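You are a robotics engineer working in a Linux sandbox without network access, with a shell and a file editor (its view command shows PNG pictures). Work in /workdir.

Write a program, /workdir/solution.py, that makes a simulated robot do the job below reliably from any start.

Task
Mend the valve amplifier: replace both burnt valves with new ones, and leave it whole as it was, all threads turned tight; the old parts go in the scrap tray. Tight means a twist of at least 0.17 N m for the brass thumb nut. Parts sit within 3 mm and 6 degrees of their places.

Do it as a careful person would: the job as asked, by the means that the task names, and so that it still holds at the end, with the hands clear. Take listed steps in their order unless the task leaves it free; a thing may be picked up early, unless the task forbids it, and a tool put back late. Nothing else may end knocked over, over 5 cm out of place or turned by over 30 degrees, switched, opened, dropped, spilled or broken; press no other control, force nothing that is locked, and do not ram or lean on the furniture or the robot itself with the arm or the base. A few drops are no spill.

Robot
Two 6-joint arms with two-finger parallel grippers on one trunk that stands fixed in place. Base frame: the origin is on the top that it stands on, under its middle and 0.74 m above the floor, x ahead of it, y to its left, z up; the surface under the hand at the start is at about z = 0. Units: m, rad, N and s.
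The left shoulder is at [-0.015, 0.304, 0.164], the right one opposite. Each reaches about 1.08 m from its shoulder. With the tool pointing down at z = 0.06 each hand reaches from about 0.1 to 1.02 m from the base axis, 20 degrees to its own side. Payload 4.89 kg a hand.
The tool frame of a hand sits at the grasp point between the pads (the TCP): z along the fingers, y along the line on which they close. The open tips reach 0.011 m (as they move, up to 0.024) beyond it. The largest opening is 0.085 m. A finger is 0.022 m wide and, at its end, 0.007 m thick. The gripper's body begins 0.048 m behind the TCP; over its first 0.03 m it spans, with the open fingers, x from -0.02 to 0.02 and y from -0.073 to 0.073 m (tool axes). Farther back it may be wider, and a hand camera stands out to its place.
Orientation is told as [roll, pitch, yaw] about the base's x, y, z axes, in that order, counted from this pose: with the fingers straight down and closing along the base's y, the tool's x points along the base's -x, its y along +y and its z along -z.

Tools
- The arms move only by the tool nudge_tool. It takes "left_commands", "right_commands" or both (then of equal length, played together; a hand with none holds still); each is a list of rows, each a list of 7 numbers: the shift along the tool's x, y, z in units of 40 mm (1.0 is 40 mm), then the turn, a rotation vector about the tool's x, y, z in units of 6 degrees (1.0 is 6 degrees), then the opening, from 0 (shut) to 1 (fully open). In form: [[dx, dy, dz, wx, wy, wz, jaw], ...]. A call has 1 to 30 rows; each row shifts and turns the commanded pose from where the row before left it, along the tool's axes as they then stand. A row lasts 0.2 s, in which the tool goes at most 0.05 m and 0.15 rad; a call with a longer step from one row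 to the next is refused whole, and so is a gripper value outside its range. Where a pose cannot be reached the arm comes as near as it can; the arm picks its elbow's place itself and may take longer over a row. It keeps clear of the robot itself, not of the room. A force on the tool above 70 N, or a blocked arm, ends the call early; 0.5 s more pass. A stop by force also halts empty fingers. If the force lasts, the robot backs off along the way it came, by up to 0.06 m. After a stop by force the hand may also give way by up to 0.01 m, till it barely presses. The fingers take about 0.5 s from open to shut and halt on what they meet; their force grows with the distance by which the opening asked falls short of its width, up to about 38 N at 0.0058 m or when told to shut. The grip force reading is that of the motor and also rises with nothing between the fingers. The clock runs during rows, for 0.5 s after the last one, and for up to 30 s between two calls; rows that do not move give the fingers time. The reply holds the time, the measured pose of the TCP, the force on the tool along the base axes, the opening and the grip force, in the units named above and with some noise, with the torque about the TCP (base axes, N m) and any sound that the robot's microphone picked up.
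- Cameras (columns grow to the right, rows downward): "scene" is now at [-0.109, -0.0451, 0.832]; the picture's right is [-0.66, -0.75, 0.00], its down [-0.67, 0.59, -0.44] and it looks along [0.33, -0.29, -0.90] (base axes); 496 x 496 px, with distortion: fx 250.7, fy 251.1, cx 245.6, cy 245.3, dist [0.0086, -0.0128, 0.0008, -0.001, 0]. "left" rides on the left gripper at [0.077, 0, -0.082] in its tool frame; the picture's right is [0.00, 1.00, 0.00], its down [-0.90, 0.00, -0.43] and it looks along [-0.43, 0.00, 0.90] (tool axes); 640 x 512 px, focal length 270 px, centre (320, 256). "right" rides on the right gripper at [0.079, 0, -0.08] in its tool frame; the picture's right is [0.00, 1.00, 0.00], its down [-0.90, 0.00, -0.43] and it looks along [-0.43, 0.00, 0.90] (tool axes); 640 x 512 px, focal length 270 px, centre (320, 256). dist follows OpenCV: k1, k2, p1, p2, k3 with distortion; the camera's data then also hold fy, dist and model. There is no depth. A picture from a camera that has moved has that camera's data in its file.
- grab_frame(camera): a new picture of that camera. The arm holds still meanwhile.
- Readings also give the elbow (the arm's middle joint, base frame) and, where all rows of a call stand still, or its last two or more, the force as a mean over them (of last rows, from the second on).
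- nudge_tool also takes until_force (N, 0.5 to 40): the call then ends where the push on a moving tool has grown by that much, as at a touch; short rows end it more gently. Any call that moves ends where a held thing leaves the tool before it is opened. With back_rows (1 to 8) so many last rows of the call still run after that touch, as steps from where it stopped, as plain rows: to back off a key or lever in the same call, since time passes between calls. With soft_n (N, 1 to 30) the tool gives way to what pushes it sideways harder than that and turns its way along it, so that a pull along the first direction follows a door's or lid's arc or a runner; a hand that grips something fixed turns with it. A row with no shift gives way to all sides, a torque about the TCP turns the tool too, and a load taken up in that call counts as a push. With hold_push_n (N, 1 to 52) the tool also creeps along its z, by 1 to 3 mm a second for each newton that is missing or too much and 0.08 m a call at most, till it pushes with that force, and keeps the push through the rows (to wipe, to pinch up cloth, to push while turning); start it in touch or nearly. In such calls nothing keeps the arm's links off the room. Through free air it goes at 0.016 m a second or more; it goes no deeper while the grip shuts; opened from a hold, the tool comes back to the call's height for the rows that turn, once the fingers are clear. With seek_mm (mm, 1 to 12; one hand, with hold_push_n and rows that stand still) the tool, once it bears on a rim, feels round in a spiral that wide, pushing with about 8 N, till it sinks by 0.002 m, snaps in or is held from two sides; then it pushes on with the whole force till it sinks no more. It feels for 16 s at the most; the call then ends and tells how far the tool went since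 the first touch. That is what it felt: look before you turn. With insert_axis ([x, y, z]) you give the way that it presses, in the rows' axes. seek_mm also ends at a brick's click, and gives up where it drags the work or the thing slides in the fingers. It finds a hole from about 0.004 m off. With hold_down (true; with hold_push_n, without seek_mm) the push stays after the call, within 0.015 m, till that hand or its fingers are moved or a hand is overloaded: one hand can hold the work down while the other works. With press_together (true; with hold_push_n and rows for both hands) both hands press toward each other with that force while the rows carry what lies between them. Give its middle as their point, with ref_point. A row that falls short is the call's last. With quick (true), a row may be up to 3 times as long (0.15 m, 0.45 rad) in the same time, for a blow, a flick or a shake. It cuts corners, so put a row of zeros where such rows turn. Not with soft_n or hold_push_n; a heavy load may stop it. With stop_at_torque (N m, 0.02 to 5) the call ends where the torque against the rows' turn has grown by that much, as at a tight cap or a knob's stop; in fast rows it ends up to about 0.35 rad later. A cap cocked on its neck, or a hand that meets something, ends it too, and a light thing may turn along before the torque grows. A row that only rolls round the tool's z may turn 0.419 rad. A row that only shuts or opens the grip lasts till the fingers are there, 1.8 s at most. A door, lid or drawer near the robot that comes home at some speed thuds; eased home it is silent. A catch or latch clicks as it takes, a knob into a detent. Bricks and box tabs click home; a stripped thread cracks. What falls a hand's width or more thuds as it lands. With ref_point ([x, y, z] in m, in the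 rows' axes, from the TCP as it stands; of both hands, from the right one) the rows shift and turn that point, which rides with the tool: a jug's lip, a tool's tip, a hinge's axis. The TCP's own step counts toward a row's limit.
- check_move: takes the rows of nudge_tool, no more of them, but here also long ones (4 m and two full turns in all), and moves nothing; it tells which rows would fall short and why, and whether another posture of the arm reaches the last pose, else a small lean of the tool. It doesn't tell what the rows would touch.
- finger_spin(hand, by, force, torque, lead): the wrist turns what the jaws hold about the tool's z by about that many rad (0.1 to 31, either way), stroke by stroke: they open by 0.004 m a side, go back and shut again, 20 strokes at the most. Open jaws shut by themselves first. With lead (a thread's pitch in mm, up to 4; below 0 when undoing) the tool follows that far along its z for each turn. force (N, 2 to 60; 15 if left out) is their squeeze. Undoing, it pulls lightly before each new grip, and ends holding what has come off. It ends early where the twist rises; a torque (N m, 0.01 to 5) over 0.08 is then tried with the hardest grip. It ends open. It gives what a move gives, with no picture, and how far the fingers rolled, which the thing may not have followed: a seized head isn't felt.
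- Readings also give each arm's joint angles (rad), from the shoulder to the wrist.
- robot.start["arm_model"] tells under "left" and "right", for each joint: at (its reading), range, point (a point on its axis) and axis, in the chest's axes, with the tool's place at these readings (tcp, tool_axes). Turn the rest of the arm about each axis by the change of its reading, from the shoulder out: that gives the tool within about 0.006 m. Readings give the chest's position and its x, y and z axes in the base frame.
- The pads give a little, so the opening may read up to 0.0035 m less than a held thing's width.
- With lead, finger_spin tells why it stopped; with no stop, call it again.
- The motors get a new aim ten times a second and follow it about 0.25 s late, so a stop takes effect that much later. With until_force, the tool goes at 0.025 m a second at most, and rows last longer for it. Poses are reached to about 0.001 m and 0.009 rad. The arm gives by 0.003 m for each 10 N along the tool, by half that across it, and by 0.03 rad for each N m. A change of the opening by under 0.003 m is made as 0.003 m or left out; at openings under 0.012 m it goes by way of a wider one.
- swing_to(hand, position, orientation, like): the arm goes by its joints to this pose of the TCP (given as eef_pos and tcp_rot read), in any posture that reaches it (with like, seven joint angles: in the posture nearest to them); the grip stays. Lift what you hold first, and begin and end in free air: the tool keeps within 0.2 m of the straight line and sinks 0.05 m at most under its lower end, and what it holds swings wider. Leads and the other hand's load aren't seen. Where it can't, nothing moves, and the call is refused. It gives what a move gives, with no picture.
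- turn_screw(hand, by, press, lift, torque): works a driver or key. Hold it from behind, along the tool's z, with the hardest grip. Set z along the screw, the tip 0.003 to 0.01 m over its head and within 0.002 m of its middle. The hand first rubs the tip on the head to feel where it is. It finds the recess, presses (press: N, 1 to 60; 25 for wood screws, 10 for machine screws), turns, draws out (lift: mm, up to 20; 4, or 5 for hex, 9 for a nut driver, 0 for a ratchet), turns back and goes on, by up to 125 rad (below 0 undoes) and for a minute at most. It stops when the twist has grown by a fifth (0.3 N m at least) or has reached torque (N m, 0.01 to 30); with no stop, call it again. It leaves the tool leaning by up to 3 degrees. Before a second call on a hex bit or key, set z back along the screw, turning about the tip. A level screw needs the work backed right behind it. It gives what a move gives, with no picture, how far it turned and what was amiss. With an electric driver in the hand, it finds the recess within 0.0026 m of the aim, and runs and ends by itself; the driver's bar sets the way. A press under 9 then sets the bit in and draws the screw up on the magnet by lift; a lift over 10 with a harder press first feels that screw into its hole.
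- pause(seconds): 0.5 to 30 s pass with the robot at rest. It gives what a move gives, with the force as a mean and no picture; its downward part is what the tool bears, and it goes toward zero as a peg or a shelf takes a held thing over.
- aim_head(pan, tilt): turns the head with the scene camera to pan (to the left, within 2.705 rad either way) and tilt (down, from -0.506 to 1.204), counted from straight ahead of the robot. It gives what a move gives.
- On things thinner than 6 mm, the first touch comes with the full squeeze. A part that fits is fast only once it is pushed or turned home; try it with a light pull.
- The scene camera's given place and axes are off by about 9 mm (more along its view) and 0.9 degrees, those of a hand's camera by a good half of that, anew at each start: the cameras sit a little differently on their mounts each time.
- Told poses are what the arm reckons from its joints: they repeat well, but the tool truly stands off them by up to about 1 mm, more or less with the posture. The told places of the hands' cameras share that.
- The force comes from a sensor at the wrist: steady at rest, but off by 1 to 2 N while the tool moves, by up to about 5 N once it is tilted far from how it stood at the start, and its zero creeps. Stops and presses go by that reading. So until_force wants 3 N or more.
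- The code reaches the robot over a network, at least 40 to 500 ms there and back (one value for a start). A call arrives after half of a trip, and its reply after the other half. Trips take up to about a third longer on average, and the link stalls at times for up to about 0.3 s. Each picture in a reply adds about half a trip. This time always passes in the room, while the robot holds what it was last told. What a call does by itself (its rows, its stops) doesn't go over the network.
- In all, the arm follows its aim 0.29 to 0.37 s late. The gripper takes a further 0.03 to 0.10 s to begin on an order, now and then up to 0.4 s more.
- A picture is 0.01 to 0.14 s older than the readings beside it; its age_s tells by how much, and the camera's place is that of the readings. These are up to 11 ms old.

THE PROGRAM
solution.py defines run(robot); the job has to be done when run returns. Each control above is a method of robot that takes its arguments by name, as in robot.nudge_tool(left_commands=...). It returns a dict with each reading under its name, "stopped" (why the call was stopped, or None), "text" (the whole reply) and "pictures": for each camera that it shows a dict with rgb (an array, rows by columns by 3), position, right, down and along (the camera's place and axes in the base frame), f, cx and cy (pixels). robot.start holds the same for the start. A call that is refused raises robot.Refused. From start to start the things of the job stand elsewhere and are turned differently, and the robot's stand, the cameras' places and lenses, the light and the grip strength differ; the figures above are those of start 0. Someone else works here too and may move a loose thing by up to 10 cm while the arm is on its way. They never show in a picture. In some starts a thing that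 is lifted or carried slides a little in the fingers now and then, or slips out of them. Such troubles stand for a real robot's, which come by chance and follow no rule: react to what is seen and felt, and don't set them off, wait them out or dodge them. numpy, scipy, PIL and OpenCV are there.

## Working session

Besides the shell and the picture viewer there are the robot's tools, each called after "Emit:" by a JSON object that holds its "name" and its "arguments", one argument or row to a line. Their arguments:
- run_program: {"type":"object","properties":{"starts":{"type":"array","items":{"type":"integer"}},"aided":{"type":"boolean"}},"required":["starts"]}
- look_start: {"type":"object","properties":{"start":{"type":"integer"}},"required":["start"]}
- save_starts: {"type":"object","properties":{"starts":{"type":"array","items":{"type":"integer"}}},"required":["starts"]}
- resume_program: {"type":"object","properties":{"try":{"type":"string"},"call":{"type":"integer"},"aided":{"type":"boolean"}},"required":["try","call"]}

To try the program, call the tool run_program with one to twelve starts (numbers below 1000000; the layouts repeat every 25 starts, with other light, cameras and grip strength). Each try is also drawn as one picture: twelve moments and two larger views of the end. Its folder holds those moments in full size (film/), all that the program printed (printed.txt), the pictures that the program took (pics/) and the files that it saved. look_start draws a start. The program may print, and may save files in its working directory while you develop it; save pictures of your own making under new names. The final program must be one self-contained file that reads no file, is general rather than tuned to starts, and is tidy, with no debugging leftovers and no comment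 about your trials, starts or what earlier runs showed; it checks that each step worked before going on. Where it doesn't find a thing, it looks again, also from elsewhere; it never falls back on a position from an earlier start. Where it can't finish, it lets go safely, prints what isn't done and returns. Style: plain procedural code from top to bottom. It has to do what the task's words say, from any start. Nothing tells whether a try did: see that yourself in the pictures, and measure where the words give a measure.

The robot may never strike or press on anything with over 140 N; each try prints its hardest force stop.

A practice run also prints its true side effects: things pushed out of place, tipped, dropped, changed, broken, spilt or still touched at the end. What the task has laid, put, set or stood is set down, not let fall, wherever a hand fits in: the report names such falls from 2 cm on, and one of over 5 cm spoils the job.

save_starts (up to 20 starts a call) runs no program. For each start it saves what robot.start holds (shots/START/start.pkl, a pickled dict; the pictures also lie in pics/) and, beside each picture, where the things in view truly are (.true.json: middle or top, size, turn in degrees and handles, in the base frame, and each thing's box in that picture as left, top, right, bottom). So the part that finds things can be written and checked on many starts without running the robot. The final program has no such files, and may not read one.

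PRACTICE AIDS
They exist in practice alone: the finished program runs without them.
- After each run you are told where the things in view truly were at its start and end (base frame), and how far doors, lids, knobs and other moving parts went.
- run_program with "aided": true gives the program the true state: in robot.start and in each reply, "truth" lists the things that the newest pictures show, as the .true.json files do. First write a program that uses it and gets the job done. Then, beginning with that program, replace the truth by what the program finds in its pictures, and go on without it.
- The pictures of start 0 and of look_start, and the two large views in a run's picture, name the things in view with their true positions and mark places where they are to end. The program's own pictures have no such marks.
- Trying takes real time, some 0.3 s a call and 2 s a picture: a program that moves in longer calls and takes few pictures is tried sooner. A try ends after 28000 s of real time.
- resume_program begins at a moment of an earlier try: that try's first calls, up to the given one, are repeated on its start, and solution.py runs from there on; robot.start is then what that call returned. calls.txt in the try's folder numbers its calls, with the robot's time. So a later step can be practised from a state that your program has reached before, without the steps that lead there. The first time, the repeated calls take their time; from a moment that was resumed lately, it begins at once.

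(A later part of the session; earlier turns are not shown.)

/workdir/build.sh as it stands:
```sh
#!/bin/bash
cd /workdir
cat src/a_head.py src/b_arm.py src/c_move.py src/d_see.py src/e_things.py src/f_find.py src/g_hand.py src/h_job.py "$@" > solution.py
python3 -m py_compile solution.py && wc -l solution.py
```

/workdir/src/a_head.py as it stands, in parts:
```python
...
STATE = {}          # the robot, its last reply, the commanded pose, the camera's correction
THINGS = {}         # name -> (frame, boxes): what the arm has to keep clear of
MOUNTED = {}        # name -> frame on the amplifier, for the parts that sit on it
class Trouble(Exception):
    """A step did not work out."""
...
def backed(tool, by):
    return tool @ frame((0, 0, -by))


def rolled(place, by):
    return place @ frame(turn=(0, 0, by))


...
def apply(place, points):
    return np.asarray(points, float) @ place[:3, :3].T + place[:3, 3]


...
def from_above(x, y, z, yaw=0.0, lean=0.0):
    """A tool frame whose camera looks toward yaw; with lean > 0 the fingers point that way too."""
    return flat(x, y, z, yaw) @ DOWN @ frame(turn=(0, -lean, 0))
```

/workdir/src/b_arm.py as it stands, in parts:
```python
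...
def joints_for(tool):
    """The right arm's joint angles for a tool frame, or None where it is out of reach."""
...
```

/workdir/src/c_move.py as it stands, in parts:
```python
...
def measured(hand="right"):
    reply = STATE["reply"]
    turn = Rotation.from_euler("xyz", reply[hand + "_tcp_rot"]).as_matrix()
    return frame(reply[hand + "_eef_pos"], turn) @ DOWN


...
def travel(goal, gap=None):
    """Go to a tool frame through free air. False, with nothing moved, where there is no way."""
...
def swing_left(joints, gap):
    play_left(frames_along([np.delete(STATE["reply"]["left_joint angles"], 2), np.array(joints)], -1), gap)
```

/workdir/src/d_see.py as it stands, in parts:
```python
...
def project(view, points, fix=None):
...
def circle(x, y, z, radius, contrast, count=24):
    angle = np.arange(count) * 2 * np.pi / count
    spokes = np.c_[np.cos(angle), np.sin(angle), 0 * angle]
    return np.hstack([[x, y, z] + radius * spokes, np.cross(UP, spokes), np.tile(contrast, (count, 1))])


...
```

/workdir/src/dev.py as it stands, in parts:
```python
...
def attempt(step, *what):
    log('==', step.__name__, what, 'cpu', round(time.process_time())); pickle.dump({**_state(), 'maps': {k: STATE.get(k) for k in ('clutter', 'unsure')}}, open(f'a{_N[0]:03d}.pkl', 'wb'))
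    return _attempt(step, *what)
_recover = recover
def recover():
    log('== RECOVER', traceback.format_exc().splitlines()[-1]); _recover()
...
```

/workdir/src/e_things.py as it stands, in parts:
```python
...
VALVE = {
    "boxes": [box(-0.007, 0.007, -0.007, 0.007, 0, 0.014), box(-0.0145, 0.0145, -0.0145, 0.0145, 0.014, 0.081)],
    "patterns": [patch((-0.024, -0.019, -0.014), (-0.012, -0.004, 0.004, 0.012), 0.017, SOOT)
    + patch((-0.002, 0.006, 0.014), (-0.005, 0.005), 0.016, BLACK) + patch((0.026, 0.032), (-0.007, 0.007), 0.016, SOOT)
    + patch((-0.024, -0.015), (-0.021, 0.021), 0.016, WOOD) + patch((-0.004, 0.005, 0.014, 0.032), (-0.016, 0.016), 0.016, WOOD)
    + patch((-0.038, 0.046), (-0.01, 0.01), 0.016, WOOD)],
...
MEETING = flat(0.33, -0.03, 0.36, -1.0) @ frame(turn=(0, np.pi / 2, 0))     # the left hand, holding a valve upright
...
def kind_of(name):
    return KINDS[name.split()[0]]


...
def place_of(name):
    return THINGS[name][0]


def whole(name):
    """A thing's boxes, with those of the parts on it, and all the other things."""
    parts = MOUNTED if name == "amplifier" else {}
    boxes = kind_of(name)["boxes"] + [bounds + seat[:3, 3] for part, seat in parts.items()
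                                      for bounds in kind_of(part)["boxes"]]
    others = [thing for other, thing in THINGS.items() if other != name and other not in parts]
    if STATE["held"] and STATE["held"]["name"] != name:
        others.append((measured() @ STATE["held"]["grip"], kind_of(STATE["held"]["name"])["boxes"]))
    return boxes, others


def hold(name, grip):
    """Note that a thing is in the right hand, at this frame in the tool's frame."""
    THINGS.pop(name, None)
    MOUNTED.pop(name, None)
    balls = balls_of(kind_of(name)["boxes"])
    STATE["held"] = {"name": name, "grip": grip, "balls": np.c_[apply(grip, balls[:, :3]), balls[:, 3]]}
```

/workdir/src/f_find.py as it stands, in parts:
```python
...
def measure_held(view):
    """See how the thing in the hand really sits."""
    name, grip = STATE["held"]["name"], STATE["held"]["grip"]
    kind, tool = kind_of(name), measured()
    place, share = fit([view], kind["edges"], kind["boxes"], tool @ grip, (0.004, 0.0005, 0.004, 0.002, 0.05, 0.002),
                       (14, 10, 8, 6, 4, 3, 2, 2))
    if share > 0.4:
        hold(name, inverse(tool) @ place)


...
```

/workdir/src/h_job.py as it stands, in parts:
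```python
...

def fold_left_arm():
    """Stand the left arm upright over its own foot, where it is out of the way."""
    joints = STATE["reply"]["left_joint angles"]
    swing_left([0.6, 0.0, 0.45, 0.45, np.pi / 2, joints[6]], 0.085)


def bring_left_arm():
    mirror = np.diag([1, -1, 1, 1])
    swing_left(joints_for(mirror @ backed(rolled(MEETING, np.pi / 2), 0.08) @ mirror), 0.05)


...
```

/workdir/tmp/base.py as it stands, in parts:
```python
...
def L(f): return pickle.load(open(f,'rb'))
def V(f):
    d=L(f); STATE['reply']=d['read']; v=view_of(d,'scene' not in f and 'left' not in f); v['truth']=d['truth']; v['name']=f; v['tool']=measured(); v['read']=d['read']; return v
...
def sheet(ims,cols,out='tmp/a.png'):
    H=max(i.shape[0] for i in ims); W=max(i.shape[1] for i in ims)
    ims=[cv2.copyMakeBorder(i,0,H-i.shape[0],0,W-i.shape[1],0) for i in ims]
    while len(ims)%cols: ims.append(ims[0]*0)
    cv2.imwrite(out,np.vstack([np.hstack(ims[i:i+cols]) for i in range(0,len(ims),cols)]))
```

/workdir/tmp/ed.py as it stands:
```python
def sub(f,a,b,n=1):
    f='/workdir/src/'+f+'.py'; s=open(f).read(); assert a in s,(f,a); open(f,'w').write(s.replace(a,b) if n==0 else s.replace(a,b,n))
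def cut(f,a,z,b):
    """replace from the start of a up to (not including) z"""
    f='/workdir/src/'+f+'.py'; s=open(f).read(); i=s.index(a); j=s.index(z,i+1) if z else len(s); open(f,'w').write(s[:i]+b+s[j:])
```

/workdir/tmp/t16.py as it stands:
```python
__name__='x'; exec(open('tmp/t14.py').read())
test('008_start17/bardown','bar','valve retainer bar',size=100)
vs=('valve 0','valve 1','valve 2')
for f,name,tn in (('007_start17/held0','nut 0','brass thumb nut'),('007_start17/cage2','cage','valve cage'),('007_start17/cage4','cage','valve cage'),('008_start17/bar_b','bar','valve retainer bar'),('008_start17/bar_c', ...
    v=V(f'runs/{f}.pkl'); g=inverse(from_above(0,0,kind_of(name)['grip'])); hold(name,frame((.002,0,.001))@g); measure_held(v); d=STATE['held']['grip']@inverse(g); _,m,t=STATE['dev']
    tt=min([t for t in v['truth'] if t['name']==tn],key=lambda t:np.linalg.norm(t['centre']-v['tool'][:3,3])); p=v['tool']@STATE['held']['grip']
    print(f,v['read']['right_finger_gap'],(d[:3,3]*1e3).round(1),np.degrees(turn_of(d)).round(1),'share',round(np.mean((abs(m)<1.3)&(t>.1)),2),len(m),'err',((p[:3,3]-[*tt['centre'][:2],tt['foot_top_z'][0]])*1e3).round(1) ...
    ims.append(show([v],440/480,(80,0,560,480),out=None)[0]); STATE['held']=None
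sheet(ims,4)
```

View /workdir/tmp/a.png

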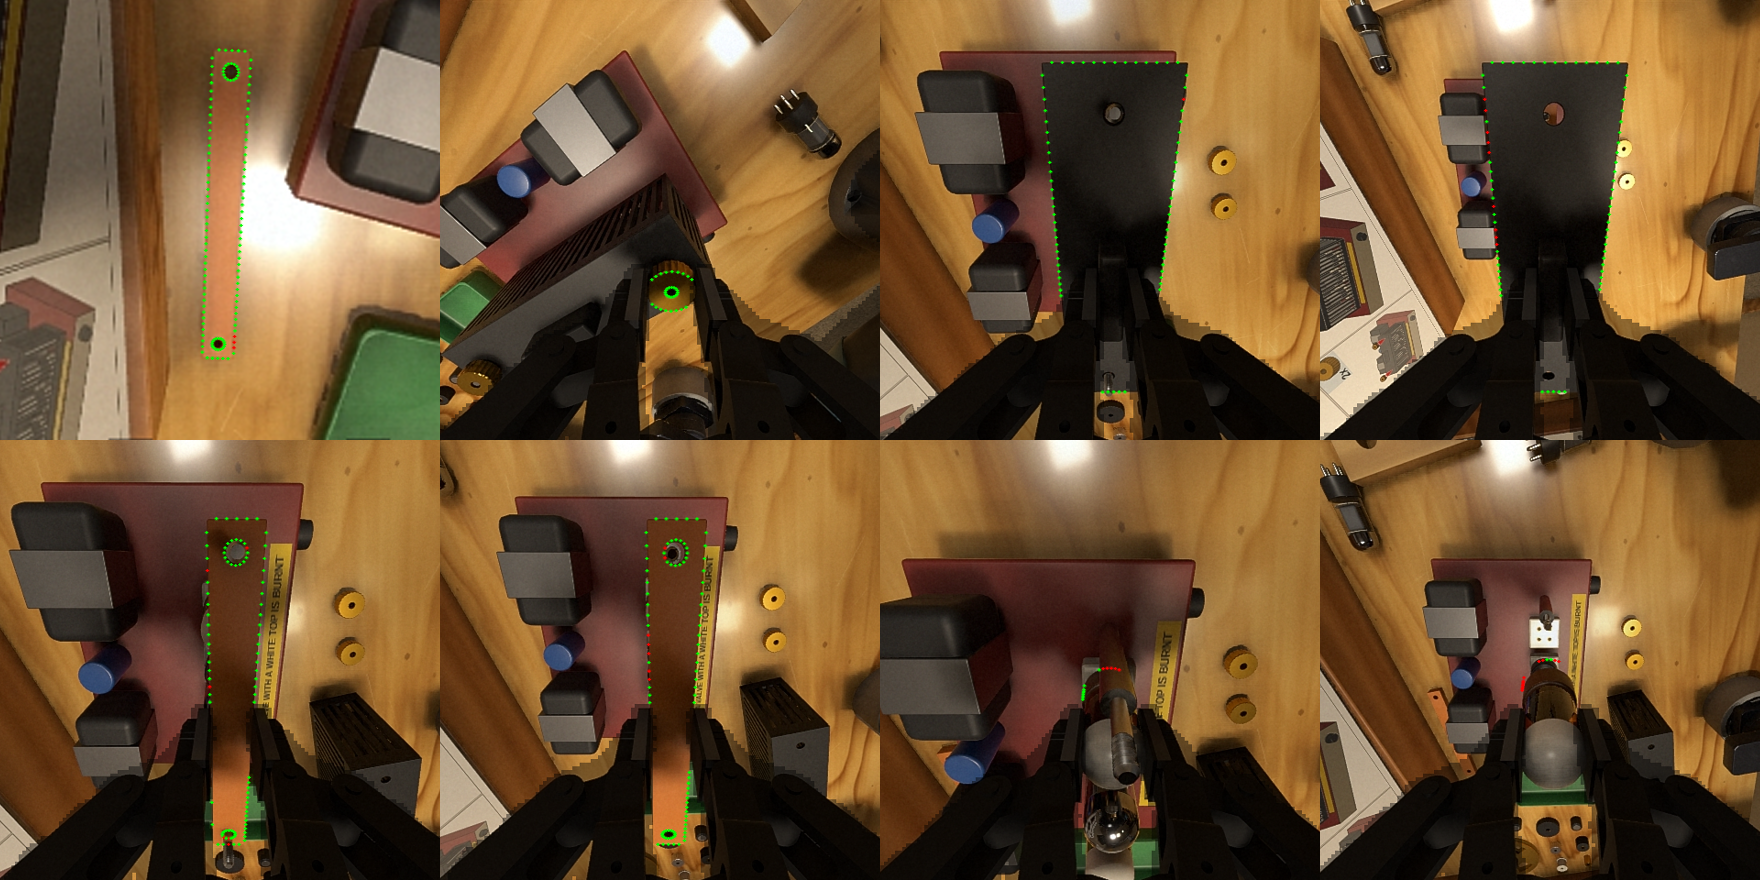

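```bash
cd /workdir && python3 - <<'E'
exec(open('/workdir/tmp/ed.py').read())
cut('e_things','def whole','def hold','''def whole(name):
    """The boxes that hide a thing's own edges, with those of the parts on it, and all the other things."""
    parts = MOUNTED if name == "amplifier" else {}
    boxes = [] if kind_of(name) is VALVE else kind_of(name)["boxes"]
    boxes = boxes + [bounds + seat[:3, 3] for part, seat in parts.items() for bounds in kind_of(part)["boxes"]]
    others = [thing for other, thing in THINGS.items() if other != name and other not in parts]
    if STATE["held"] and STATE["held"]["name"] != name:
        others.append((measured() @ STATE["held"]["grip"], kind_of(STATE["held"]["name"])["boxes"]))
    return boxes, others


''')
sub('f_find','kind["edges"], kind["boxes"], tool @ grip','kind["edges"], whole(name)[0], tool @ grip')
cut('h_job','def fold_left_arm','def recover','''def stand_back():
    """Bring the right hand up over its own side of the bench, where the left arm can pass."""
    if not any(travel(from_above(x, y, 0.42)) for x, y in ((0.3, -0.3), (0.38, -0.32), (0.25, -0.24), (0.38, -0.24))):
        raise Trouble("the right hand cannot make way")


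def fold_left_arm():
    """Stand the left arm upright over its own foot, where it is out of the way."""
    joints = STATE["reply"]["left_joint angles"]
    swing_left([0.6, 0.0, 0.45, 0.45, np.pi / 2, joints[6]], 0.085)


def bring_left_arm():
    mirror = np.diag([1, -1, 1, 1])
    swing_left(joints_for(mirror @ backed(rolled(MEETING, np.pi / 2), 0.08) @ mirror), 0.05)


''')
sub('h_job','''    bring_left_arm()
''','''    attempt(stand_back)
    bring_left_arm()
''')
sub('h_job','''    fold_left_arm()
    attempt(refit''','''    attempt(stand_back)
    fold_left_arm()
    attempt(refit''')
E
python3 tmp/t16.py | tail -2; ./build.sh src/dev.py; (export OMP_NUM_THREADS=1; python3 tmp/mock.py 1 4 5 > tmp/o1 & python3 tmp/mock.py 14 16 23 > tmp/o2; wait; cat tmp/o1 tmp/o2)
```

```text
008_start17/v_c 0.0285 [-1.6  0.2 -2. ] [ 0.   2.9 -0. ] share 0.59 44 err [-1.  -2.   2.5] 0
008_start17/v_d 0.0285 [-3.3  0.4 -1.1] [ 0.   4.5 -0. ] share 0.76 45 err [-0.4 -2.5  0.9] 0
1609 solution.py
1
  can take [True, True]
  grip spare 0 AWKWARD 0.071 room 0.0038
  grip spare 0 handy 0.04 room 0.0273
  grip spare 1 handy 0.04 room 0.0044
  ok 473 sim s 36 looks 13 cpu
4
  can take [True, True]
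  grip spare 0 handy 0.04 room 0.0048
  grip spare 1 handy 0.04 room 0.0133
  ok 427 sim s 34 looks 6 cpu
5
  can take [True, True]
  slow set_aside ('cage', 0.13) 8
  slow set_aside ('bar', 0.05) 10
  grip spare 0 handy 0.04 room 0.0101
  grip spare 1 handy 0.04 room 0.016
  ok 484 sim s 34 looks 24 cpu
14
  can take [True, True]
  grip spare 0 handy 0.04 room 0.0102
  grip spare 1 handy 0.04 room 0.0143
  ok 477 sim s 34 looks 7 cpu
16
  can take [True, True]
  grip spare 0 handy 0.04 room 0.0098
  grip spare 1 AWKWARD 0.043 room 0.0034
  grip spare 1 handy 0.04 room 0.0185
  slow plug_in ('spare 1', 'valve 2') 6
  ok 489 sim s 36 looks 17 cpu
23
  can take [True, True]
  grip spare 0 handy 0.04 room 0.0102
  grip spare 1 handy 0.04 room 0.0076
  ok 485 sim s 34 looks 8 cpu
```

Emit:
{"name": "run_program", "arguments": {
  "starts": [1,6,9,14],
  "aided": true
}}

```text
start 1: the program ran to its end; ended at 980 s after 309 calls; force stops 0; side effects: none; picture: runs/017_start1/film.png
truly, at the start (base frame, m): valve amplifier middle [0.223, -0.65, 0.086], turned -85.0 degrees; valve cage middle [0.195, -0.652, 0.117], turned -85.0 degrees; valve middle [0.303, -0.885, 0.015], turned 90.0 degrees; valve middle [0.406, -0.836, 0.015], turned -50.0 degrees; brass thumb nut middle [0.189, -0.574, 0.165], turned -85.0 degrees; brass thumb nut middle [0.201, -0.73, 0.165], turned -85.0 degrees; scrap tray top [0.225, -0.337, 0.004], turned -58.0 degrees; tape machine leaflet middle [0.648, 0.16, 0.218], turned -90.0 degrees; valve holder middle [0.296, -0.83, 0.011], turned -90.0 degrees; white mini plug middle [0.321, -0.945, 0.006], turned 90.0 degrees; white mini plug middle [0.321, -0.985, 0.006], turned 90.0 degrees; blue mini plug middle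 [0.321, -1.025, 0.006], turned 90.0 degrees; empty gold reel middle [0.468, -0.102, 0.013], turned -90.0 degrees; tape machine middle [0.381, 0.16, 0.063], turned -90.0 degrees; blue mini plug middle [0.321, -1.065, 0.006], turned 90.0 degrees; guide roller middle [0.361, -0.05, 0.009], turned -90.0 degrees
truly, at the end (base frame, m): valve amplifier middle [0.222, -0.649, 0.086], turned -85.0 degrees; valve retainer bar middle [0.389, -0.581, 0.006], turned -105.0 degrees; valve cage middle [0.079, -0.762, 0.062], turned -75.0 degrees; valve middle [0.191, -0.608, 0.111], turned 116.0 degrees; valve middle [0.195, -0.652, 0.099], turned -85.0 degrees; valve middle [0.407, -0.836, 0.015], turned -49.0 degrees; burnt valve middle [0.25, -0.311, 0.019], turned 59.0 degrees; burnt valve middle [0.202, -0.348, 0.019], turned 60.0 degrees; scrap tray top [0.225, -0.337, 0.004], turned -58.0 degrees; valve holder middle [0.299, -0.82, 0.011], turned -77.0 degrees; white mini plug middle [0.321, -0.945, 0.006], turned 90.0 degrees; white synth lead middle [0.439, -0.965, 0.002]; white mini plug middle [0.321, -0.985, 0.006], turned 90.0 degrees; blue synth lead middle [0.44, -1.045, 0.002]; green mini plug middle [0.321, -1.105, 0.006], turned 90.0 degrees; green synth lead middle [0.44, -1.125, 0.002]
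112 scrap/take/rise/slide heard pop
129 scrap/take/rise/slide heard pop
plug_in: the fingers did not get round the spare 1
plug_in: the fingers did not get round the spare 1
plug_in: the fingers did not get round the spare 1
round the spare 1

During handling of the above exception, another exception occurred:

Traceback (most recent call last):
  File "solution.py", line 1606, in run
    try: _run(Spy(robot))
         ~~~~^^^^^^^^^^^^
  File "solution.py", line 1548, in run
    mend()
    ~~~~^^
  File "solution.py", line 1534, in mend
    attempt(plug_in, spare, socket)
    ~~~~~~~^^^^^^^^^^^^^^^^^^^^^^^^
  File "solution.py", line 1600, in attempt
    return _attempt(step, *what)
  File "solution.py", line 1509, in attempt
    raise Trouble(trouble)
<run_path>.Trouble: the fingers did not get round the spare 1

start 6: the program ran to its end; ended at 1441 s after 518 calls; force stops 0; side effects: amp bar is still touched; picture: runs/017_start6/film.png
truly, at the start (base frame, m): valve amplifier middle [0.216, -0.193, 0.086], turned -97.0 degrees; valve cage middle [0.189, -0.19, 0.117], turned -97.0 degrees; valve middle [0.402, -0.283, 0.015], turned -178.0 degrees; valve middle [0.28, -0.393, 0.015], turned 59.0 degrees; brass thumb nut middle [0.198, -0.112, 0.165], turned -97.0 degrees; brass thumb nut middle [0.179, -0.267, 0.165], turned -97.0 degrees; burnt valve middle [0.194, -0.146, 0.099], turned -97.0 degrees; scrap tray top [0.275, 0.039, 0.004], turned -76.0 degrees; amplifier leaflet middle [0.585, -0.225, 0.233], turned -90.0 degrees
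truly, at the end (base frame, m): valve amplifier middle [0.216, -0.193, 0.086], turned -97.0 degrees; valve retainer bar middle [0.186, -0.189, 0.183], turned -97.0 degrees; valve cage middle [0.13, 0.15, 0.062], turned -135.0 degrees; valve middle [0.194, -0.145, 0.111], turned -66.0 degrees; valve middle [0.188, -0.19, 0.099], turned -97.0 degrees; valve middle [0.238, -0.203, 0.07], turned -14.0 degrees; brass thumb nut middle [0.12, -0.03, 0.007], turned 16.0 degrees; brass thumb nut middle [0.37, -0.13, 0.007], turned -131.0 degrees; burnt valve middle [0.298, 0.047, 0.019], turned -149.0 degrees; burnt valve middle [0.243, 0.034, 0.019], turned 166.0 degrees; scrap tray top [0.275, 0.039, 0.004], turned -76.0 degrees; scrap tray middle [0.275, 0.039, 0.016], turned -76.0 degrees; valve holder middle [0.296, -0.48, 0.011], turned -90.0 degrees; amplifier leaflet middle [0.586, -0.225, 0.233], turned -90.0 degrees; tape machine knob middle [0.301, 0.165, 0.009], turned -90.0 degrees; roller cap middle [0.246, 0.18, 0.006], turned -90.0 degrees
116 scrap/take/rise/slide heard pop
132 scrap/take/rise/slide heard pop
refit: the bar does not go into its place
refit: the bar does not go into its place
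refit: the bar does not go into its place
 go into its place

During handling of the above exception, another exception occurred:

Traceback (most recent call last):
  File "solution.py", line 1606, in run
    try: _run(Spy(robot))
         ~~~~^^^^^^^^^^^^
  File "solution.py", line 1548, in run
    mend()
    ~~~~^^
  File "solution.py", line 1537, in mend
    attempt(refit, "bar", 0.06, 0.029)
    ~~~~~~~^^^^^^^^^^^^^^^^^^^^^^^^^^^
  File "solution.py", line 1600, in attempt
    return _attempt(step, *what)
  File "solution.py", line 1509, in attempt
    raise Trouble(trouble)
<run_path>.Trouble: the bar does not go into its place

start 9: the program ran to its end; ended at 1017 s after 328 calls; force stops 0; side effects: amp valve is still touched; picture: runs/017_start9/film.png
truly, at the start (base frame, m): valve amplifier middle [0.222, -0.21, 0.086], turned -105.0 degrees; valve cage middle [0.195, -0.203, 0.117], turned -105.0 degrees; valve middle [0.42, -0.343, 0.015], turned 77.0 degrees; valve middle [0.423, -0.285, 0.015], turned 58.0 degrees; brass thumb nut middle [0.216, -0.127, 0.165], turned -105.0 degrees; brass thumb nut middle [0.174, -0.278, 0.165], turned -105.0 degrees; burnt valve middle [0.207, -0.16, 0.099], turned -105.0 degrees; scrap tray top [0.393, 0.058, 0.004], turned -115.0 degrees; amplifier leaflet middle [0.585, -0.175, 0.233], turned -90.0 degrees; valve holder middle [0.296, -0.43, 0.011], turned -90.0 degrees; scrap tray middle [0.393, 0.058, 0.016], turned -115.0 degrees; white mini plug middle [0.321, -0.545, 0.006], turned 90.0 degrees
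truly, at the end (base frame, m): valve amplifier middle [0.222, -0.21, 0.086], turned -105.0 degrees; valve retainer bar middle [0.33, -0.053, 0.006], turned -15.0 degrees; valve cage middle [0.11, -0.082, 0.062], turned 75.0 degrees; valve middle [0.182, -0.246, 0.225], turned -73.0 degrees; valve middle [0.195, -0.203, 0.099], turned -105.0 degrees; valve middle [0.207, -0.158, 0.111], turned -77.0 degrees; brass thumb nut middle [0.391, -0.133, 0.007], turned -13.0 degrees; brass thumb nut middle [0.22, 0.028, 0.007], turned -151.0 degrees; burnt valve middle [0.358, 0.076, 0.019], turned 163.0 degrees; burnt valve middle [0.409, 0.036, 0.019], turned -177.0 degrees; scrap tray top [0.393, 0.058, 0.004], turned -115.0 degrees; valve holder middle [0.296, -0.43, 0.011], turned -90.0 degrees; scrap tray middle [0.393, 0.058, 0.016], turned -115.0 degrees; tape machine knob middle [0.301, 0.215, 0.009], turned -90.0 degrees; amplifier leaflet middle [0.588, -0.174, 0.233], turned -89.0 degrees; reel platter middle [0.361, 0.215, 0.006], turned -90.0 degrees
118 scrap/take/rise/slide heard pop
134 scrap/take/rise/slide heard pop
plug_in: the spare 1 does not go into its place
plug_in: the spare 1 cannot be brought to the amplifier
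plug_in: the spare 1 cannot be brought to the amplifier
he amplifier

During handling of the above exception, another exception occurred:

Traceback (most recent call last):
  File "solution.py", line 1606, in run
    try: _run(Spy(robot))
         ~~~~^^^^^^^^^^^^
  File "solution.py", line 1548, in run
    mend()
    ~~~~^^
  File "solution.py", line 1534, in mend
    attempt(plug_in, spare, socket)
    ~~~~~~~^^^^^^^^^^^^^^^^^^^^^^^^
  File "solution.py", line 1600, in attempt
    return _attempt(step, *what)
  File "solution.py", line 1509, in attempt
    raise Trouble(trouble)
<run_path>.Trouble: the spare 1 cannot be brought to the amplifier

start 14: the program ran to its end; ended at 838 s after 193 calls; force stops 0; side effects: none; picture: runs/017_start14/film.png
truly, at the start (base frame, m): valve amplifier middle [0.354, -0.534, 0.086], turned -92.0 degrees; valve cage middle [0.326, -0.533, 0.117], turned -92.0 degrees; valve middle [0.151, -0.759, 0.015], turned -75.0 degrees; valve middle [0.328, -0.795, 0.015], turned -66.0 degrees; brass thumb nut middle [0.329, -0.456, 0.165], turned -92.0 degrees; brass thumb nut middle [0.323, -0.611, 0.165], turned -92.0 degrees; burnt valve middle [0.325, -0.577, 0.099], turned -92.0 degrees; scrap tray top [0.298, -0.283, 0.004], turned -90.0 degrees; blue mini plug middle [0.321, -0.925, 0.006], turned 90.0 degrees; white mini plug middle [0.321, -0.885, 0.006], turned 90.0 degrees; blue mini plug middle [0.321, -0.965, 0.006], turned 90.0 degrees; white mini plug middle [0.321, -0.845, 0.006], turned 90.0 degrees; green mini plug middle [0.321, -1.005, 0.006], turned 90.0 degrees; green mini plug middle [0.321, -1.045, 0.006], turned 90.0 degrees; valve holder middle [0.267, -0.724, 0.011], turned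 -92.0 degrees; empty gold reel middle [0.468, -0.002, 0.013], turned -90.0 degrees
truly, at the end (base frame, m): valve amplifier middle [0.354, -0.534, 0.086], turned -92.0 degrees; valve retainer bar middle [0.19, -0.193, 0.006], turned 75.0 degrees; valve cage middle [0.14, -0.674, 0.062], turned -165.0 degrees; valve middle [0.151, -0.759, 0.015], turned -75.0 degrees; valve middle [0.328, -0.795, 0.015], turned -66.0 degrees; brass thumb nut middle [0.42, -0.364, 0.007], turned -120.0 degrees; brass thumb nut middle [0.431, -0.293, 0.007], turned 1.0 degrees; burnt valve middle [0.267, -0.294, 0.019], turned 8.0 degrees; burnt valve middle [0.325, -0.285, 0.019], turned -13.0 degrees; scrap tray top [0.298, -0.285, 0.004], turned -89.0 degrees; valve holder middle [0.267, -0.724, 0.011], turned -92.0 degrees; white mini plug middle [0.321, -0.845, 0.006], turned 90.0 degrees; white synth lead middle [0.439, -0.865, 0.002]; capstan sleeve middle [0.301, 0.05, 0.009], turned -90.0 degrees; pinch roller middle [0.301, -0.015, 0.009], turned -90.0 degrees; roller cap middle [0.246, 0.05, 0.006], turned -90.0 degrees
119 scrap/take/rise/slide heard pop
135 scrap/take/rise/slide heard pop
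plug_in: the fingers did not get round the spare 0
plug_in: the fingers did not get round the spare 0
plug_in: the fingers did not get round the spare 0
round the spare 0

During handling of the above exception, another exception occurred:

Traceback (most recent call last):
  File "solution.py", line 1606, in run
    try: _run(Spy(robot))
         ~~~~^^^^^^^^^^^^
  File "solution.py", line 1548, in run
    mend()
    ~~~~^^
  File "solution.py", line 1534, in mend
    attempt(plug_in, spare, socket)
    ~~~~~~~^^^^^^^^^^^^^^^^^^^^^^^^
  File "solution.py", line 1600, in attempt
    return _attempt(step, *what)
  File "solution.py", line 1509, in attempt
    raise Trouble(trouble)
<run_path>.Trouble: the fingers did not get round the spare 0
```

```bash
cd /workdir && grep -n "== \|close_in" runs/017_start14/log.txt | sed -n '/plug_in/,$p' | cut -c1-260 | head -24; grep -n "take_back.*PICTURE" runs/017_start{1,6,9}/log.txt
```

```text
190:== plug_in ('spare 0', 'valve 0') cpu 16
191:147 plug_in/take/close_in/travel nudge_ 25  t=708.4 r p=[0.1313, -0.7875, 0.0954] rpy=[-0.22, 0.148, -2.808] F=[0.3, -0.4, 0.2] gap=0.0396  
192:148 plug_in/take/close_in/look nudge_ 2  t=709.9 r p=[0.1315, -0.7875, 0.0955] rpy=[-0.22, 0.147, -2.806] F=[0.5, -0.4, 0.2] gap=0.0396  
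193:149 plug_in/take/close_in/look PICTURE v029
195:     fit plug_in/take/close_in/locate/measure share 0.60 n 50 moved mm [0.  0.7 2.8] deg [ 1.7  0.  -0. ] at [ 0.1103 -0.7772  0.0173] -158.3
196:150 plug_in/take/close_in/travel nudge_ 25  t=716.9 r p=[0.1827, -0.7706, 0.0955] rpy=[0.223, 0.148, 0.377] F=[0.4, 0.1, -0.2] gap=0.0396  
197:151 plug_in/take/close_in/look nudge_ 2  t=718.4 r p=[0.1827, -0.7706, 0.0955] rpy=[0.222, 0.148, 0.374] F=[0.5, 0.2, -0.3] gap=0.0396  
198:152 plug_in/take/close_in/look PICTURE v030
200:     fit plug_in/take/close_in/locate/measure share 0.74 n 50 moved mm [ 0.  -2.8 -3.5] deg [-2.8 -0.   0. ] at [ 0.1906 -0.7435  0.0176] 18.1
201:153 plug_in/take/close_in/travel nudge_ 26  t=725.7 r p=[0.1314, -0.7855, 0.0959] rpy=[-0.223, 0.148, -2.814] F=[0.8, 0.1, -0.1] gap=0.0396  
202:154 plug_in/take/close_in/look nudge_ 2  t=727.1 r p=[0.1314, -0.7852, 0.0963] rpy=[-0.222, 0.148, -2.812] F=[0.4, -0.5, -0.1] gap=0.0396  
203:155 plug_in/take/close_in/look PICTURE v031
205:     fit plug_in/take/close_in/locate/measure share 0.60 n 50 moved mm [ 0.  -3.3  1.2] deg [-2.9 -0.   0. ] at [ 0.1106 -0.7814  0.0173] -158.2
206:156 plug_in/take/close_in/travel nudge_ 27  t=734.5 r p=[0.182, -0.7686, 0.0958] rpy=[0.224, 0.145, 0.468] F=[0.4, 0.1, -0.6] gap=0.0396  
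207:157 plug_in/take/close_in/look nudge_ 2  t=735.9 r p=[0.182, -0.7686, 0.0957] rpy=[0.223, 0.145, 0.466] F=[0.1, 0.2, -0.6] gap=0.0396  
208:158 plug_in/take/close_in/look PICTURE v032
210:     fit plug_in/take/close_in/locate/measure share 0.70 n 50 moved mm [ 0.  -2.6 -2.5] deg [-2.5 -0.   0. ] at [ 0.1907 -0.7437  0.0175] 18.2
211:159 plug_in/take/close_in/travel nudge_ 27  t=743.5 r p=[0.1311, -0.7854, 0.0956] rpy=[-0.222, 0.143, -2.81] F=[0.3, -0.4, -0.1] gap=0.0396  
212:160 plug_in/take/close_in/look nudge_ 2  t=744.9 r p=[0.1311, -0.7855, 0.0955] rpy=[-0.222, 0.143, -2.808] F=[0.3, -0.3, 0.0] gap=0.0396  
213:161 plug_in/take/close_in/look PICTURE v033
215:     fit plug_in/take/close_in/locate/measure share 0.64 n 50 moved mm [ 0.  -1.1  2.7] deg [ 0.3  0.  -0. ] at [ 0.1105 -0.7786  0.0173] -158.4
216:== RECOVER <run_path>.Trouble: the fingers did not get round the spare 0
218:163 plug_in/take/close_in/travel nudge_ 25  t=754.0 r p=[0.1826, -0.7699, 0.096] rpy=[0.225, 0.147, 0.403] F=[0.4, 0.1, 0.2] gap=0.0396  
219:164 plug_in/take/close_in/look nudge_ 2  t=755.4 r p=[0.1826, -0.7699, 0.0961] rpy=[0.223, 0.147, 0.399] F=[0.4, 0.1, 0.2] gap=0.0396  
runs/017_start1/log.txt:261:192 plug_in/take_back/look PICTURE v036
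runs/017_start1/log.txt:266:197 plug_in/take_back/look PICTURE v037
runs/017_start6/log.txt:213:166 plug_in/take_back/look PICTURE v030
runs/017_start6/log.txt:218:171 plug_in/take_back/look PICTURE v031
runs/017_start6/log.txt:287:227 plug_in/take_back/look PICTURE v038
runs/017_start6/log.txt:292:232 plug_in/take_back/look PICTURE v039
runs/017_start9/log.txt:230:179 plug_in/take_back/look PICTURE v032
runs/017_start9/log.txt:235:184 plug_in/take_back/look PICTURE v033
runs/017_start9/log.txt:302:237 plug_in/take_back/look PICTURE v040
runs/017_start9/log.txt:307:242 plug_in/take_back/look PICTURE v041
```

```bash
cd /workdir && sed -n '/== plug_in/,$p' runs/017_start9/log.txt | head -62 | cut -c1-215 | sed 's/plug_in\///; s/nudge_ //'
```

```text
== plug_in ('spare 0', 'valve 0') cpu 16
146 take/close_in/travel 12  t=707.5 r p=[0.4404, -0.275, 0.0948] rpy=[-0.225, 0.003, -0.518] F=[-0.2, -2.1, 0.1] gap=0.0395  
147 take/close_in/look 2  t=708.5 r p=[0.4405, -0.2752, 0.0945] rpy=[-0.223, 0.003, -0.517] F=[0.3, -2.0, -0.2] gap=0.0395  
148 take/close_in/look PICTURE v028
     matches spare 0 [(0.93, [0.39, -0.27]), (0.62, [0.428, -0.297])]
     fit take/close_in/locate/measure share 0.63 n 52 moved mm [-0.   2.6 -2.1] deg [ 1.9 -0.   0. ] at [ 0.389  -0.2665  0.0175] 152.5
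149 take/close_in/slide 1  t=709.9 r p=[0.4431, -0.2771, 0.0904] rpy=[-0.223, 0.003, -0.517] F=[-0.5, -1.4, -0.6] gap=0.0395  
150 take/close_in/slide 13 {'until_force': 6} t=712.9 r p=[0.4383, -0.2868, 0.0466] rpy=[-0.22, -0.007, -0.517] F=[0.4, -2.0, -1.5] gap=0.0395 stopped in row 12 (right hand): the force on the tool cha
151 take/close_in/slide 2  t=714.0 r p=[0.4428, -0.2759, 0.0943] rpy=[-0.224, 0.003, -0.517] F=[0.0, -2.2, -0.9] gap=0.0395  
152 take/close_in/travel 1  t=715.2 r p=[0.4429, -0.276, 0.0953] rpy=[-0.223, 0.005, -0.508] F=[0.6, -2.0, -1.0] gap=0.0395  
153 take/close_in/look 2  t=716.2 r p=[0.4429, -0.276, 0.0953] rpy=[-0.223, 0.005, -0.508] F=[0.4, -1.6, -0.9] gap=0.0395  
154 take/close_in/look PICTURE v029
     matches spare 0 [(0.92, [0.386, -0.264]), (0.61, [0.425, -0.296])]
     fit take/close_in/locate/measure share 0.62 n 52 moved mm [ 0.  -0.5 -0. ] deg [ 2.9 -0.   0. ] at [ 0.3862 -0.2646  0.0174] 152.8
155 take/close_in/slide 1  t=717.4 r p=[0.4402, -0.2759, 0.0899] rpy=[-0.22, -0.005, -0.526] F=[-0.3, -1.4, -0.2] gap=0.0395  
156 take/close_in/slide 12 {'until_force': 6} t=720.8 r p=[0.4332, -0.2874, 0.032] rpy=[-0.22, -0.003, -0.526] F=[-0.1, -1.4, 0.2] gap=0.0395 stopped in row 12 (right hand): the force on the tool chan
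157 take/close_in/slide 3  t=722.0 r p=[0.4402, -0.2751, 0.095] rpy=[-0.222, 0.004, -0.526] F=[0.7, -2.1, -1.6] gap=0.0395  
158 take/close_in/travel 1  t=723.2 r p=[0.4403, -0.2751, 0.0948] rpy=[-0.222, 0.005, -0.526] F=[0.7, -2.1, -1.7] gap=0.0395  
159 take/close_in/look 2  t=724.3 r p=[0.4403, -0.2751, 0.0948] rpy=[-0.222, 0.005, -0.526] F=[0.7, -1.9, -1.8] gap=0.0395  
160 take/close_in/look PICTURE v030
     matches spare 0 [(0.94, [0.386, -0.266]), (0.62, [0.423, -0.299])]
     fit take/close_in/locate/measure share 0.73 n 52 moved mm [-0.   0.1 -0.8] deg [ 1.  0. -0.] at [ 0.3854 -0.2652  0.0174] 153.0
161 take/close_in/slide 1  t=725.4 r p=[0.4397, -0.2747, 0.0907] rpy=[-0.22, -0.003, -0.49] F=[0.1, -2.3, -0.8] gap=0.0395  
162 take/close_in/slide 13 {'until_force': 6} t=728.7 r p=[0.4331, -0.2859, 0.0318] rpy=[-0.22, -0.003, -0.49] F=[0.0, -1.8, -0.5] gap=0.0395  
163 take/set_jaws 1  t=729.8 r p=[0.433, -0.2859, 0.0319] rpy=[-0.22, 0.002, -0.49] F=[-0.9, -1.1, 0.3] gap=0.0277  
164 take/rise/slide 7  t=731.9 r p=[0.4337, -0.2863, 0.0527] rpy=[-0.222, 0.004, -0.49] F=[0.1, -1.4, -1.8] gap=0.0277  
165 take/rise/slide 4  t=733.4 r p=[0.4334, -0.286, 0.0927] rpy=[-0.222, 0.006, -0.49] F=[0.1, -1.9, -1.2] gap=0.0277  
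166 hand_over/slide_left 1  t=734.3 l p=[0.2872, 0.0368, 0.3603] rpy=[1.569, 0.002, -2.569] F=[-0.7, -0.2, 0.5] gap=0.0505  
167 hand_over/carry/travel 19  t=738.8 r p=[0.3144, -0.0638, 0.373] rpy=[-0.626, -0.042, -2.541] F=[0.9, -3.0, -0.5] gap=0.0277  
168 hand_over/look 2  t=739.9 r p=[0.3146, -0.0638, 0.3728] rpy=[-0.628, -0.042, -2.548] F=[1.4, -2.7, 0.0] gap=0.0277  
169 hand_over/look PICTURE v031
     fit hand_over/measure_held share 0.66 n 53 moved mm [-2.8  0.4 -0.8] deg [ 0.  -2.2  0. ] at [ 0.3542 -0.0291  0.3608] 126.7
170 hand_over/slide 1  t=740.9 r p=[0.3114, -0.063, 0.3698] rpy=[-0.623, -0.002, -2.566] F=[0.8, -1.7, 0.1] gap=0.0277  
171 hand_over/slide_left 5  t=742.6 l p=[0.3302, -0.0296, 0.3603] rpy=[1.569, 0.002, -2.569] F=[-0.6, -0.2, 0.4] gap=0.0505  
172 hand_over 2  t=744.3 l p=[0.3302, -0.0294, 0.3587] rpy=[1.571, 0.002, -2.574] F=[0.2, 1.8, 0.2] gap=0.0319  
173 hand_over/release/set_jaws 1  t=746.2 r p=[0.3115, -0.0641, 0.3727] rpy=[-0.623, -0.003, -2.567] F=[0.9, -2.2, -0.3] gap=0.0448  
174 hand_over/release/slide 6  t=748.1 r p=[0.3322, -0.0948, 0.4225] rpy=[-0.623, -0.001, -2.567] F=[1.0, -1.4, -0.3] gap=0.0448  
175 hand_over/slide 2  t=749.2 r p=[0.3483, -0.1196, 0.4625] rpy=[-0.623, -0.001, -2.567] F=[-0.1, -1.6, -0.2] gap=0.0448  
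176 take_back/slide_left 12  t=752.2 l p=[0.3301, -0.0301, 0.3597] rpy=[1.583, 1.33, -2.56] F=[-0.6, -0.1, 0.2] gap=0.0315  
177 take_back/travel 15  t=755.9 r p=[0.385, -0.099, 0.3954] rpy=[-0.239, 0.004, -1.0] F=[0.4, -1.7, -1.0] gap=0.0448  
178 take_back/look 2  t=757.0 r p=[0.3849, -0.099, 0.3955] rpy=[-0.239, 0.005, -1.0] F=[0.3, -1.8, -1.1] gap=0.0448  
179 take_back/look PICTURE v032
180 take_back/slide_left 25  t=762.9 l p=[0.3299, -0.0298, 0.3596] rpy=[1.945, -1.569, -2.939] F=[-0.1, -0.7, 0.2] gap=0.0315  
181 take_back/travel 30  t=769.7 r p=[0.3686, -0.2352, 0.5108] rpy=[0.007, -0.005, 2.656] F=[0.5, -0.5, -0.9] gap=0.0448  
182 take_back/travel 7  t=771.8 r p=[0.3352, -0.039, 0.4548] rpy=[-0.002, 0.0, 2.145] F=[0.5, -1.2, -0.5] gap=0.0448  
183 take_back/look 2  t=772.9 r p=[0.3355, -0.0393, 0.4549] rpy=[-0.002, -0.002, 2.145] F=[0.6, -1.5, -0.4] gap=0.0448  
184 take_back/look PICTURE v033
     fit take_back/measure share 0.71 n 35 moved mm [-0.   0.5  7.4] deg [ 1.8  0.  -0. ] at [ 0.3355 -0.0393  0.348 ] 123.0
185 take_back/slide 1  t=773.9 r p=[0.3384, -0.0377, 0.4581] rpy=[0.03, 0.002, 2.145] F=[-0.5, -1.0, -0.6] gap=0.0448  
186 take_back/slide 9 {'until_force': 6} t=776.4 r p=[0.3374, -0.0383, 0.4177] rpy=[0.031, 0.002, 2.154] F=[0.2, -1.5, 0.2] gap=0.0448  
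187 take_back/set_jaws 1  t=778.1 r p=[0.3367, -0.0386, 0.4183] rpy=[0.031, 0.002, 2.155] F=[-1.5, -3.1, 1.4] gap=0.0281  
188 take_back 2  t=779.2 l p=[0.329, -0.0303, 0.3603] rpy=[0.607, -1.564, -1.611] F=[-0.5, -0.8, 0.5] gap=0.0502  
189 take_back/slide_left 4  t=780.6 l p=[0.2872, 0.0365, 0.3602] rpy=[2.815, -1.562, 2.464] F=[-0.5, -1.0, 0.2] gap=0.0502  
190 line_up/carry/travel 10  t=783.4 r p=[0.2062, -0.1597, 0.2175] rpy=[0.0, 0.0, 1.313] F=[-0.1, -2.1, 1.0] gap=0.0281  
191 line_up/look 2  t=784.5 r p=[0.2062, -0.1597, 0.2177] rpy=[0.0, 0.0, 1.313] F=[0.1, -2.1, 0.7] gap=0.0281  
192 line_up/look PICTURE v034
     fit line_up/locate/measure share 0.97 n 154 moved mm [0.2 0.4 0. ] deg [ 0.  0. -0.] at [ 0.1949 -0.2032  0.    ] -105.2
     fit line_up/measure_held share 0.80 n 46 moved mm [-1.3 -0.9 -2.3] deg [ 0.   3.4 -0. ] at [ 0.2076 -0.1612  0.1451] 74.8
193 line_up/slide 2 {'until_force': 6} t=785.8 r p=[0.204, -0.1631, 0.2221] rpy=[-0.003, -0.056, 1.314] F=[0.8, -1.4, -0.4] gap=0.0281  
     fit line_up/measure_held share 0.67 n 46 moved mm [-0.5 -1.  -3.2] deg [ 0.   2.4 -0. ] at [ 0.2074 -0.1614  0.1464] 74.8
194 line_up/slide 14 {'until_force': 6} t=789.3 r p=[0.2024, -0.1656, 0.1563] rpy=[0.0, -0.094, 1.314] F=[0.3, -0.7, 0.0] gap=0.0281  
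195 line_up/look 2  t=790.4 r p=[0.2023, -0.1656, 0.1563] rpy=[0.0, -0.094, 1.314] F=[0.3, -0.4, -0.1] gap=0.0281  
```

```bash
cd /workdir && cat >> tmp/base.py <<'E'
def W(run,n,cam='right'):
    """a view of a logged run, with the state as it was"""
    d=L(glob.glob(f'/workdir/runs/{run}/v{n:03d}_*.pkl')[0]); THINGS.clear(); THINGS.update(d['THINGS']); MOUNTED.clear(); MOUNTED.update(d['MOUNTED']); STATE.update(d['STATE'])
    return V(glob.glob(f'/workdir/runs/{run}/v{n:03d}_*.pkl')[0])
def zoom(v,point,s,out=360,gamma=1,pts=None,label=None):
    c=project(v,np.array(point,float)); k=out/(2*s); A=np.float32([[k,0,out/2-k*c[0]],[0,k,out/2-k*c[1]]])
    im=cv2.warpAffine(np.uint8(255*(v['rgb'][:,:,::-1]/255)**gamma),A,(out,out),flags=cv2.INTER_CUBIC)
    if pts is not None:
        for q in project(v,np.array(pts))@A[:,:2].T+A[:,2]: cv2.circle(im,tuple(int(round(a*16)) for a in q),14,(0,255,0),-1,16,4)
    if label: cv2.putText(im,str(label),(4,16),0,.5,(255,255,255),1)
    return im
def near(v,word,p):
    return min([t for t in v['truth'] if word in t['name'] and 'centre' in t and 'holder' not in t['name']],key=lambda t:np.linalg.norm(np.subtract(t['centre'],p)))
E
python3 - <<'E'
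exec(open('tmp/base.py').read())
ims=[]
for r,n in (('017_start14',29),('017_start14',30),('017_start9',28),('017_start9',31),('017_start9',32),('017_start9',33),('017_start9',34),('017_start9',35)):
    v=W(r,n); p=v['tool']@STATE['held']['grip'] if STATE['held'] else place_of('spare 0'); c=apply(p,(0,0,.041)); t=near(v,'valve',c); print(n,t['centre'],t['yaw'],t['tilt'],c)
    ims.append(zoom(v,c,90,440,.6))
sheet(ims,4)
E
```

```text
29 [0.151, -0.759, 0.015] -75.0 93 [ 0.1528 -0.7591  0.0157]
30 [0.151, -0.759, 0.015] -75.0 93 [ 0.1488 -0.7632  0.0154]
28 [0.423, -0.285, 0.015] 58.0 93 [ 0.4221 -0.2855  0.0156]
31 [0.316, -0.05, 0.359] -58.0 91 [ 0.3179 -0.0499  0.359 ]
32 [0.331, -0.04, 0.336] -86.0 169 [ 0.3316 -0.0422  0.3384]
33 [0.334, -0.038, 0.384] -29.0 3 [ 0.3359 -0.039   0.3816]
34 [0.207, -0.158, 0.183] -77.0 3 [ 0.207  -0.1597  0.1884]
35 [0.205, -0.16, 0.122] -77.0 5 [ 0.2063 -0.1608  0.1217]
```

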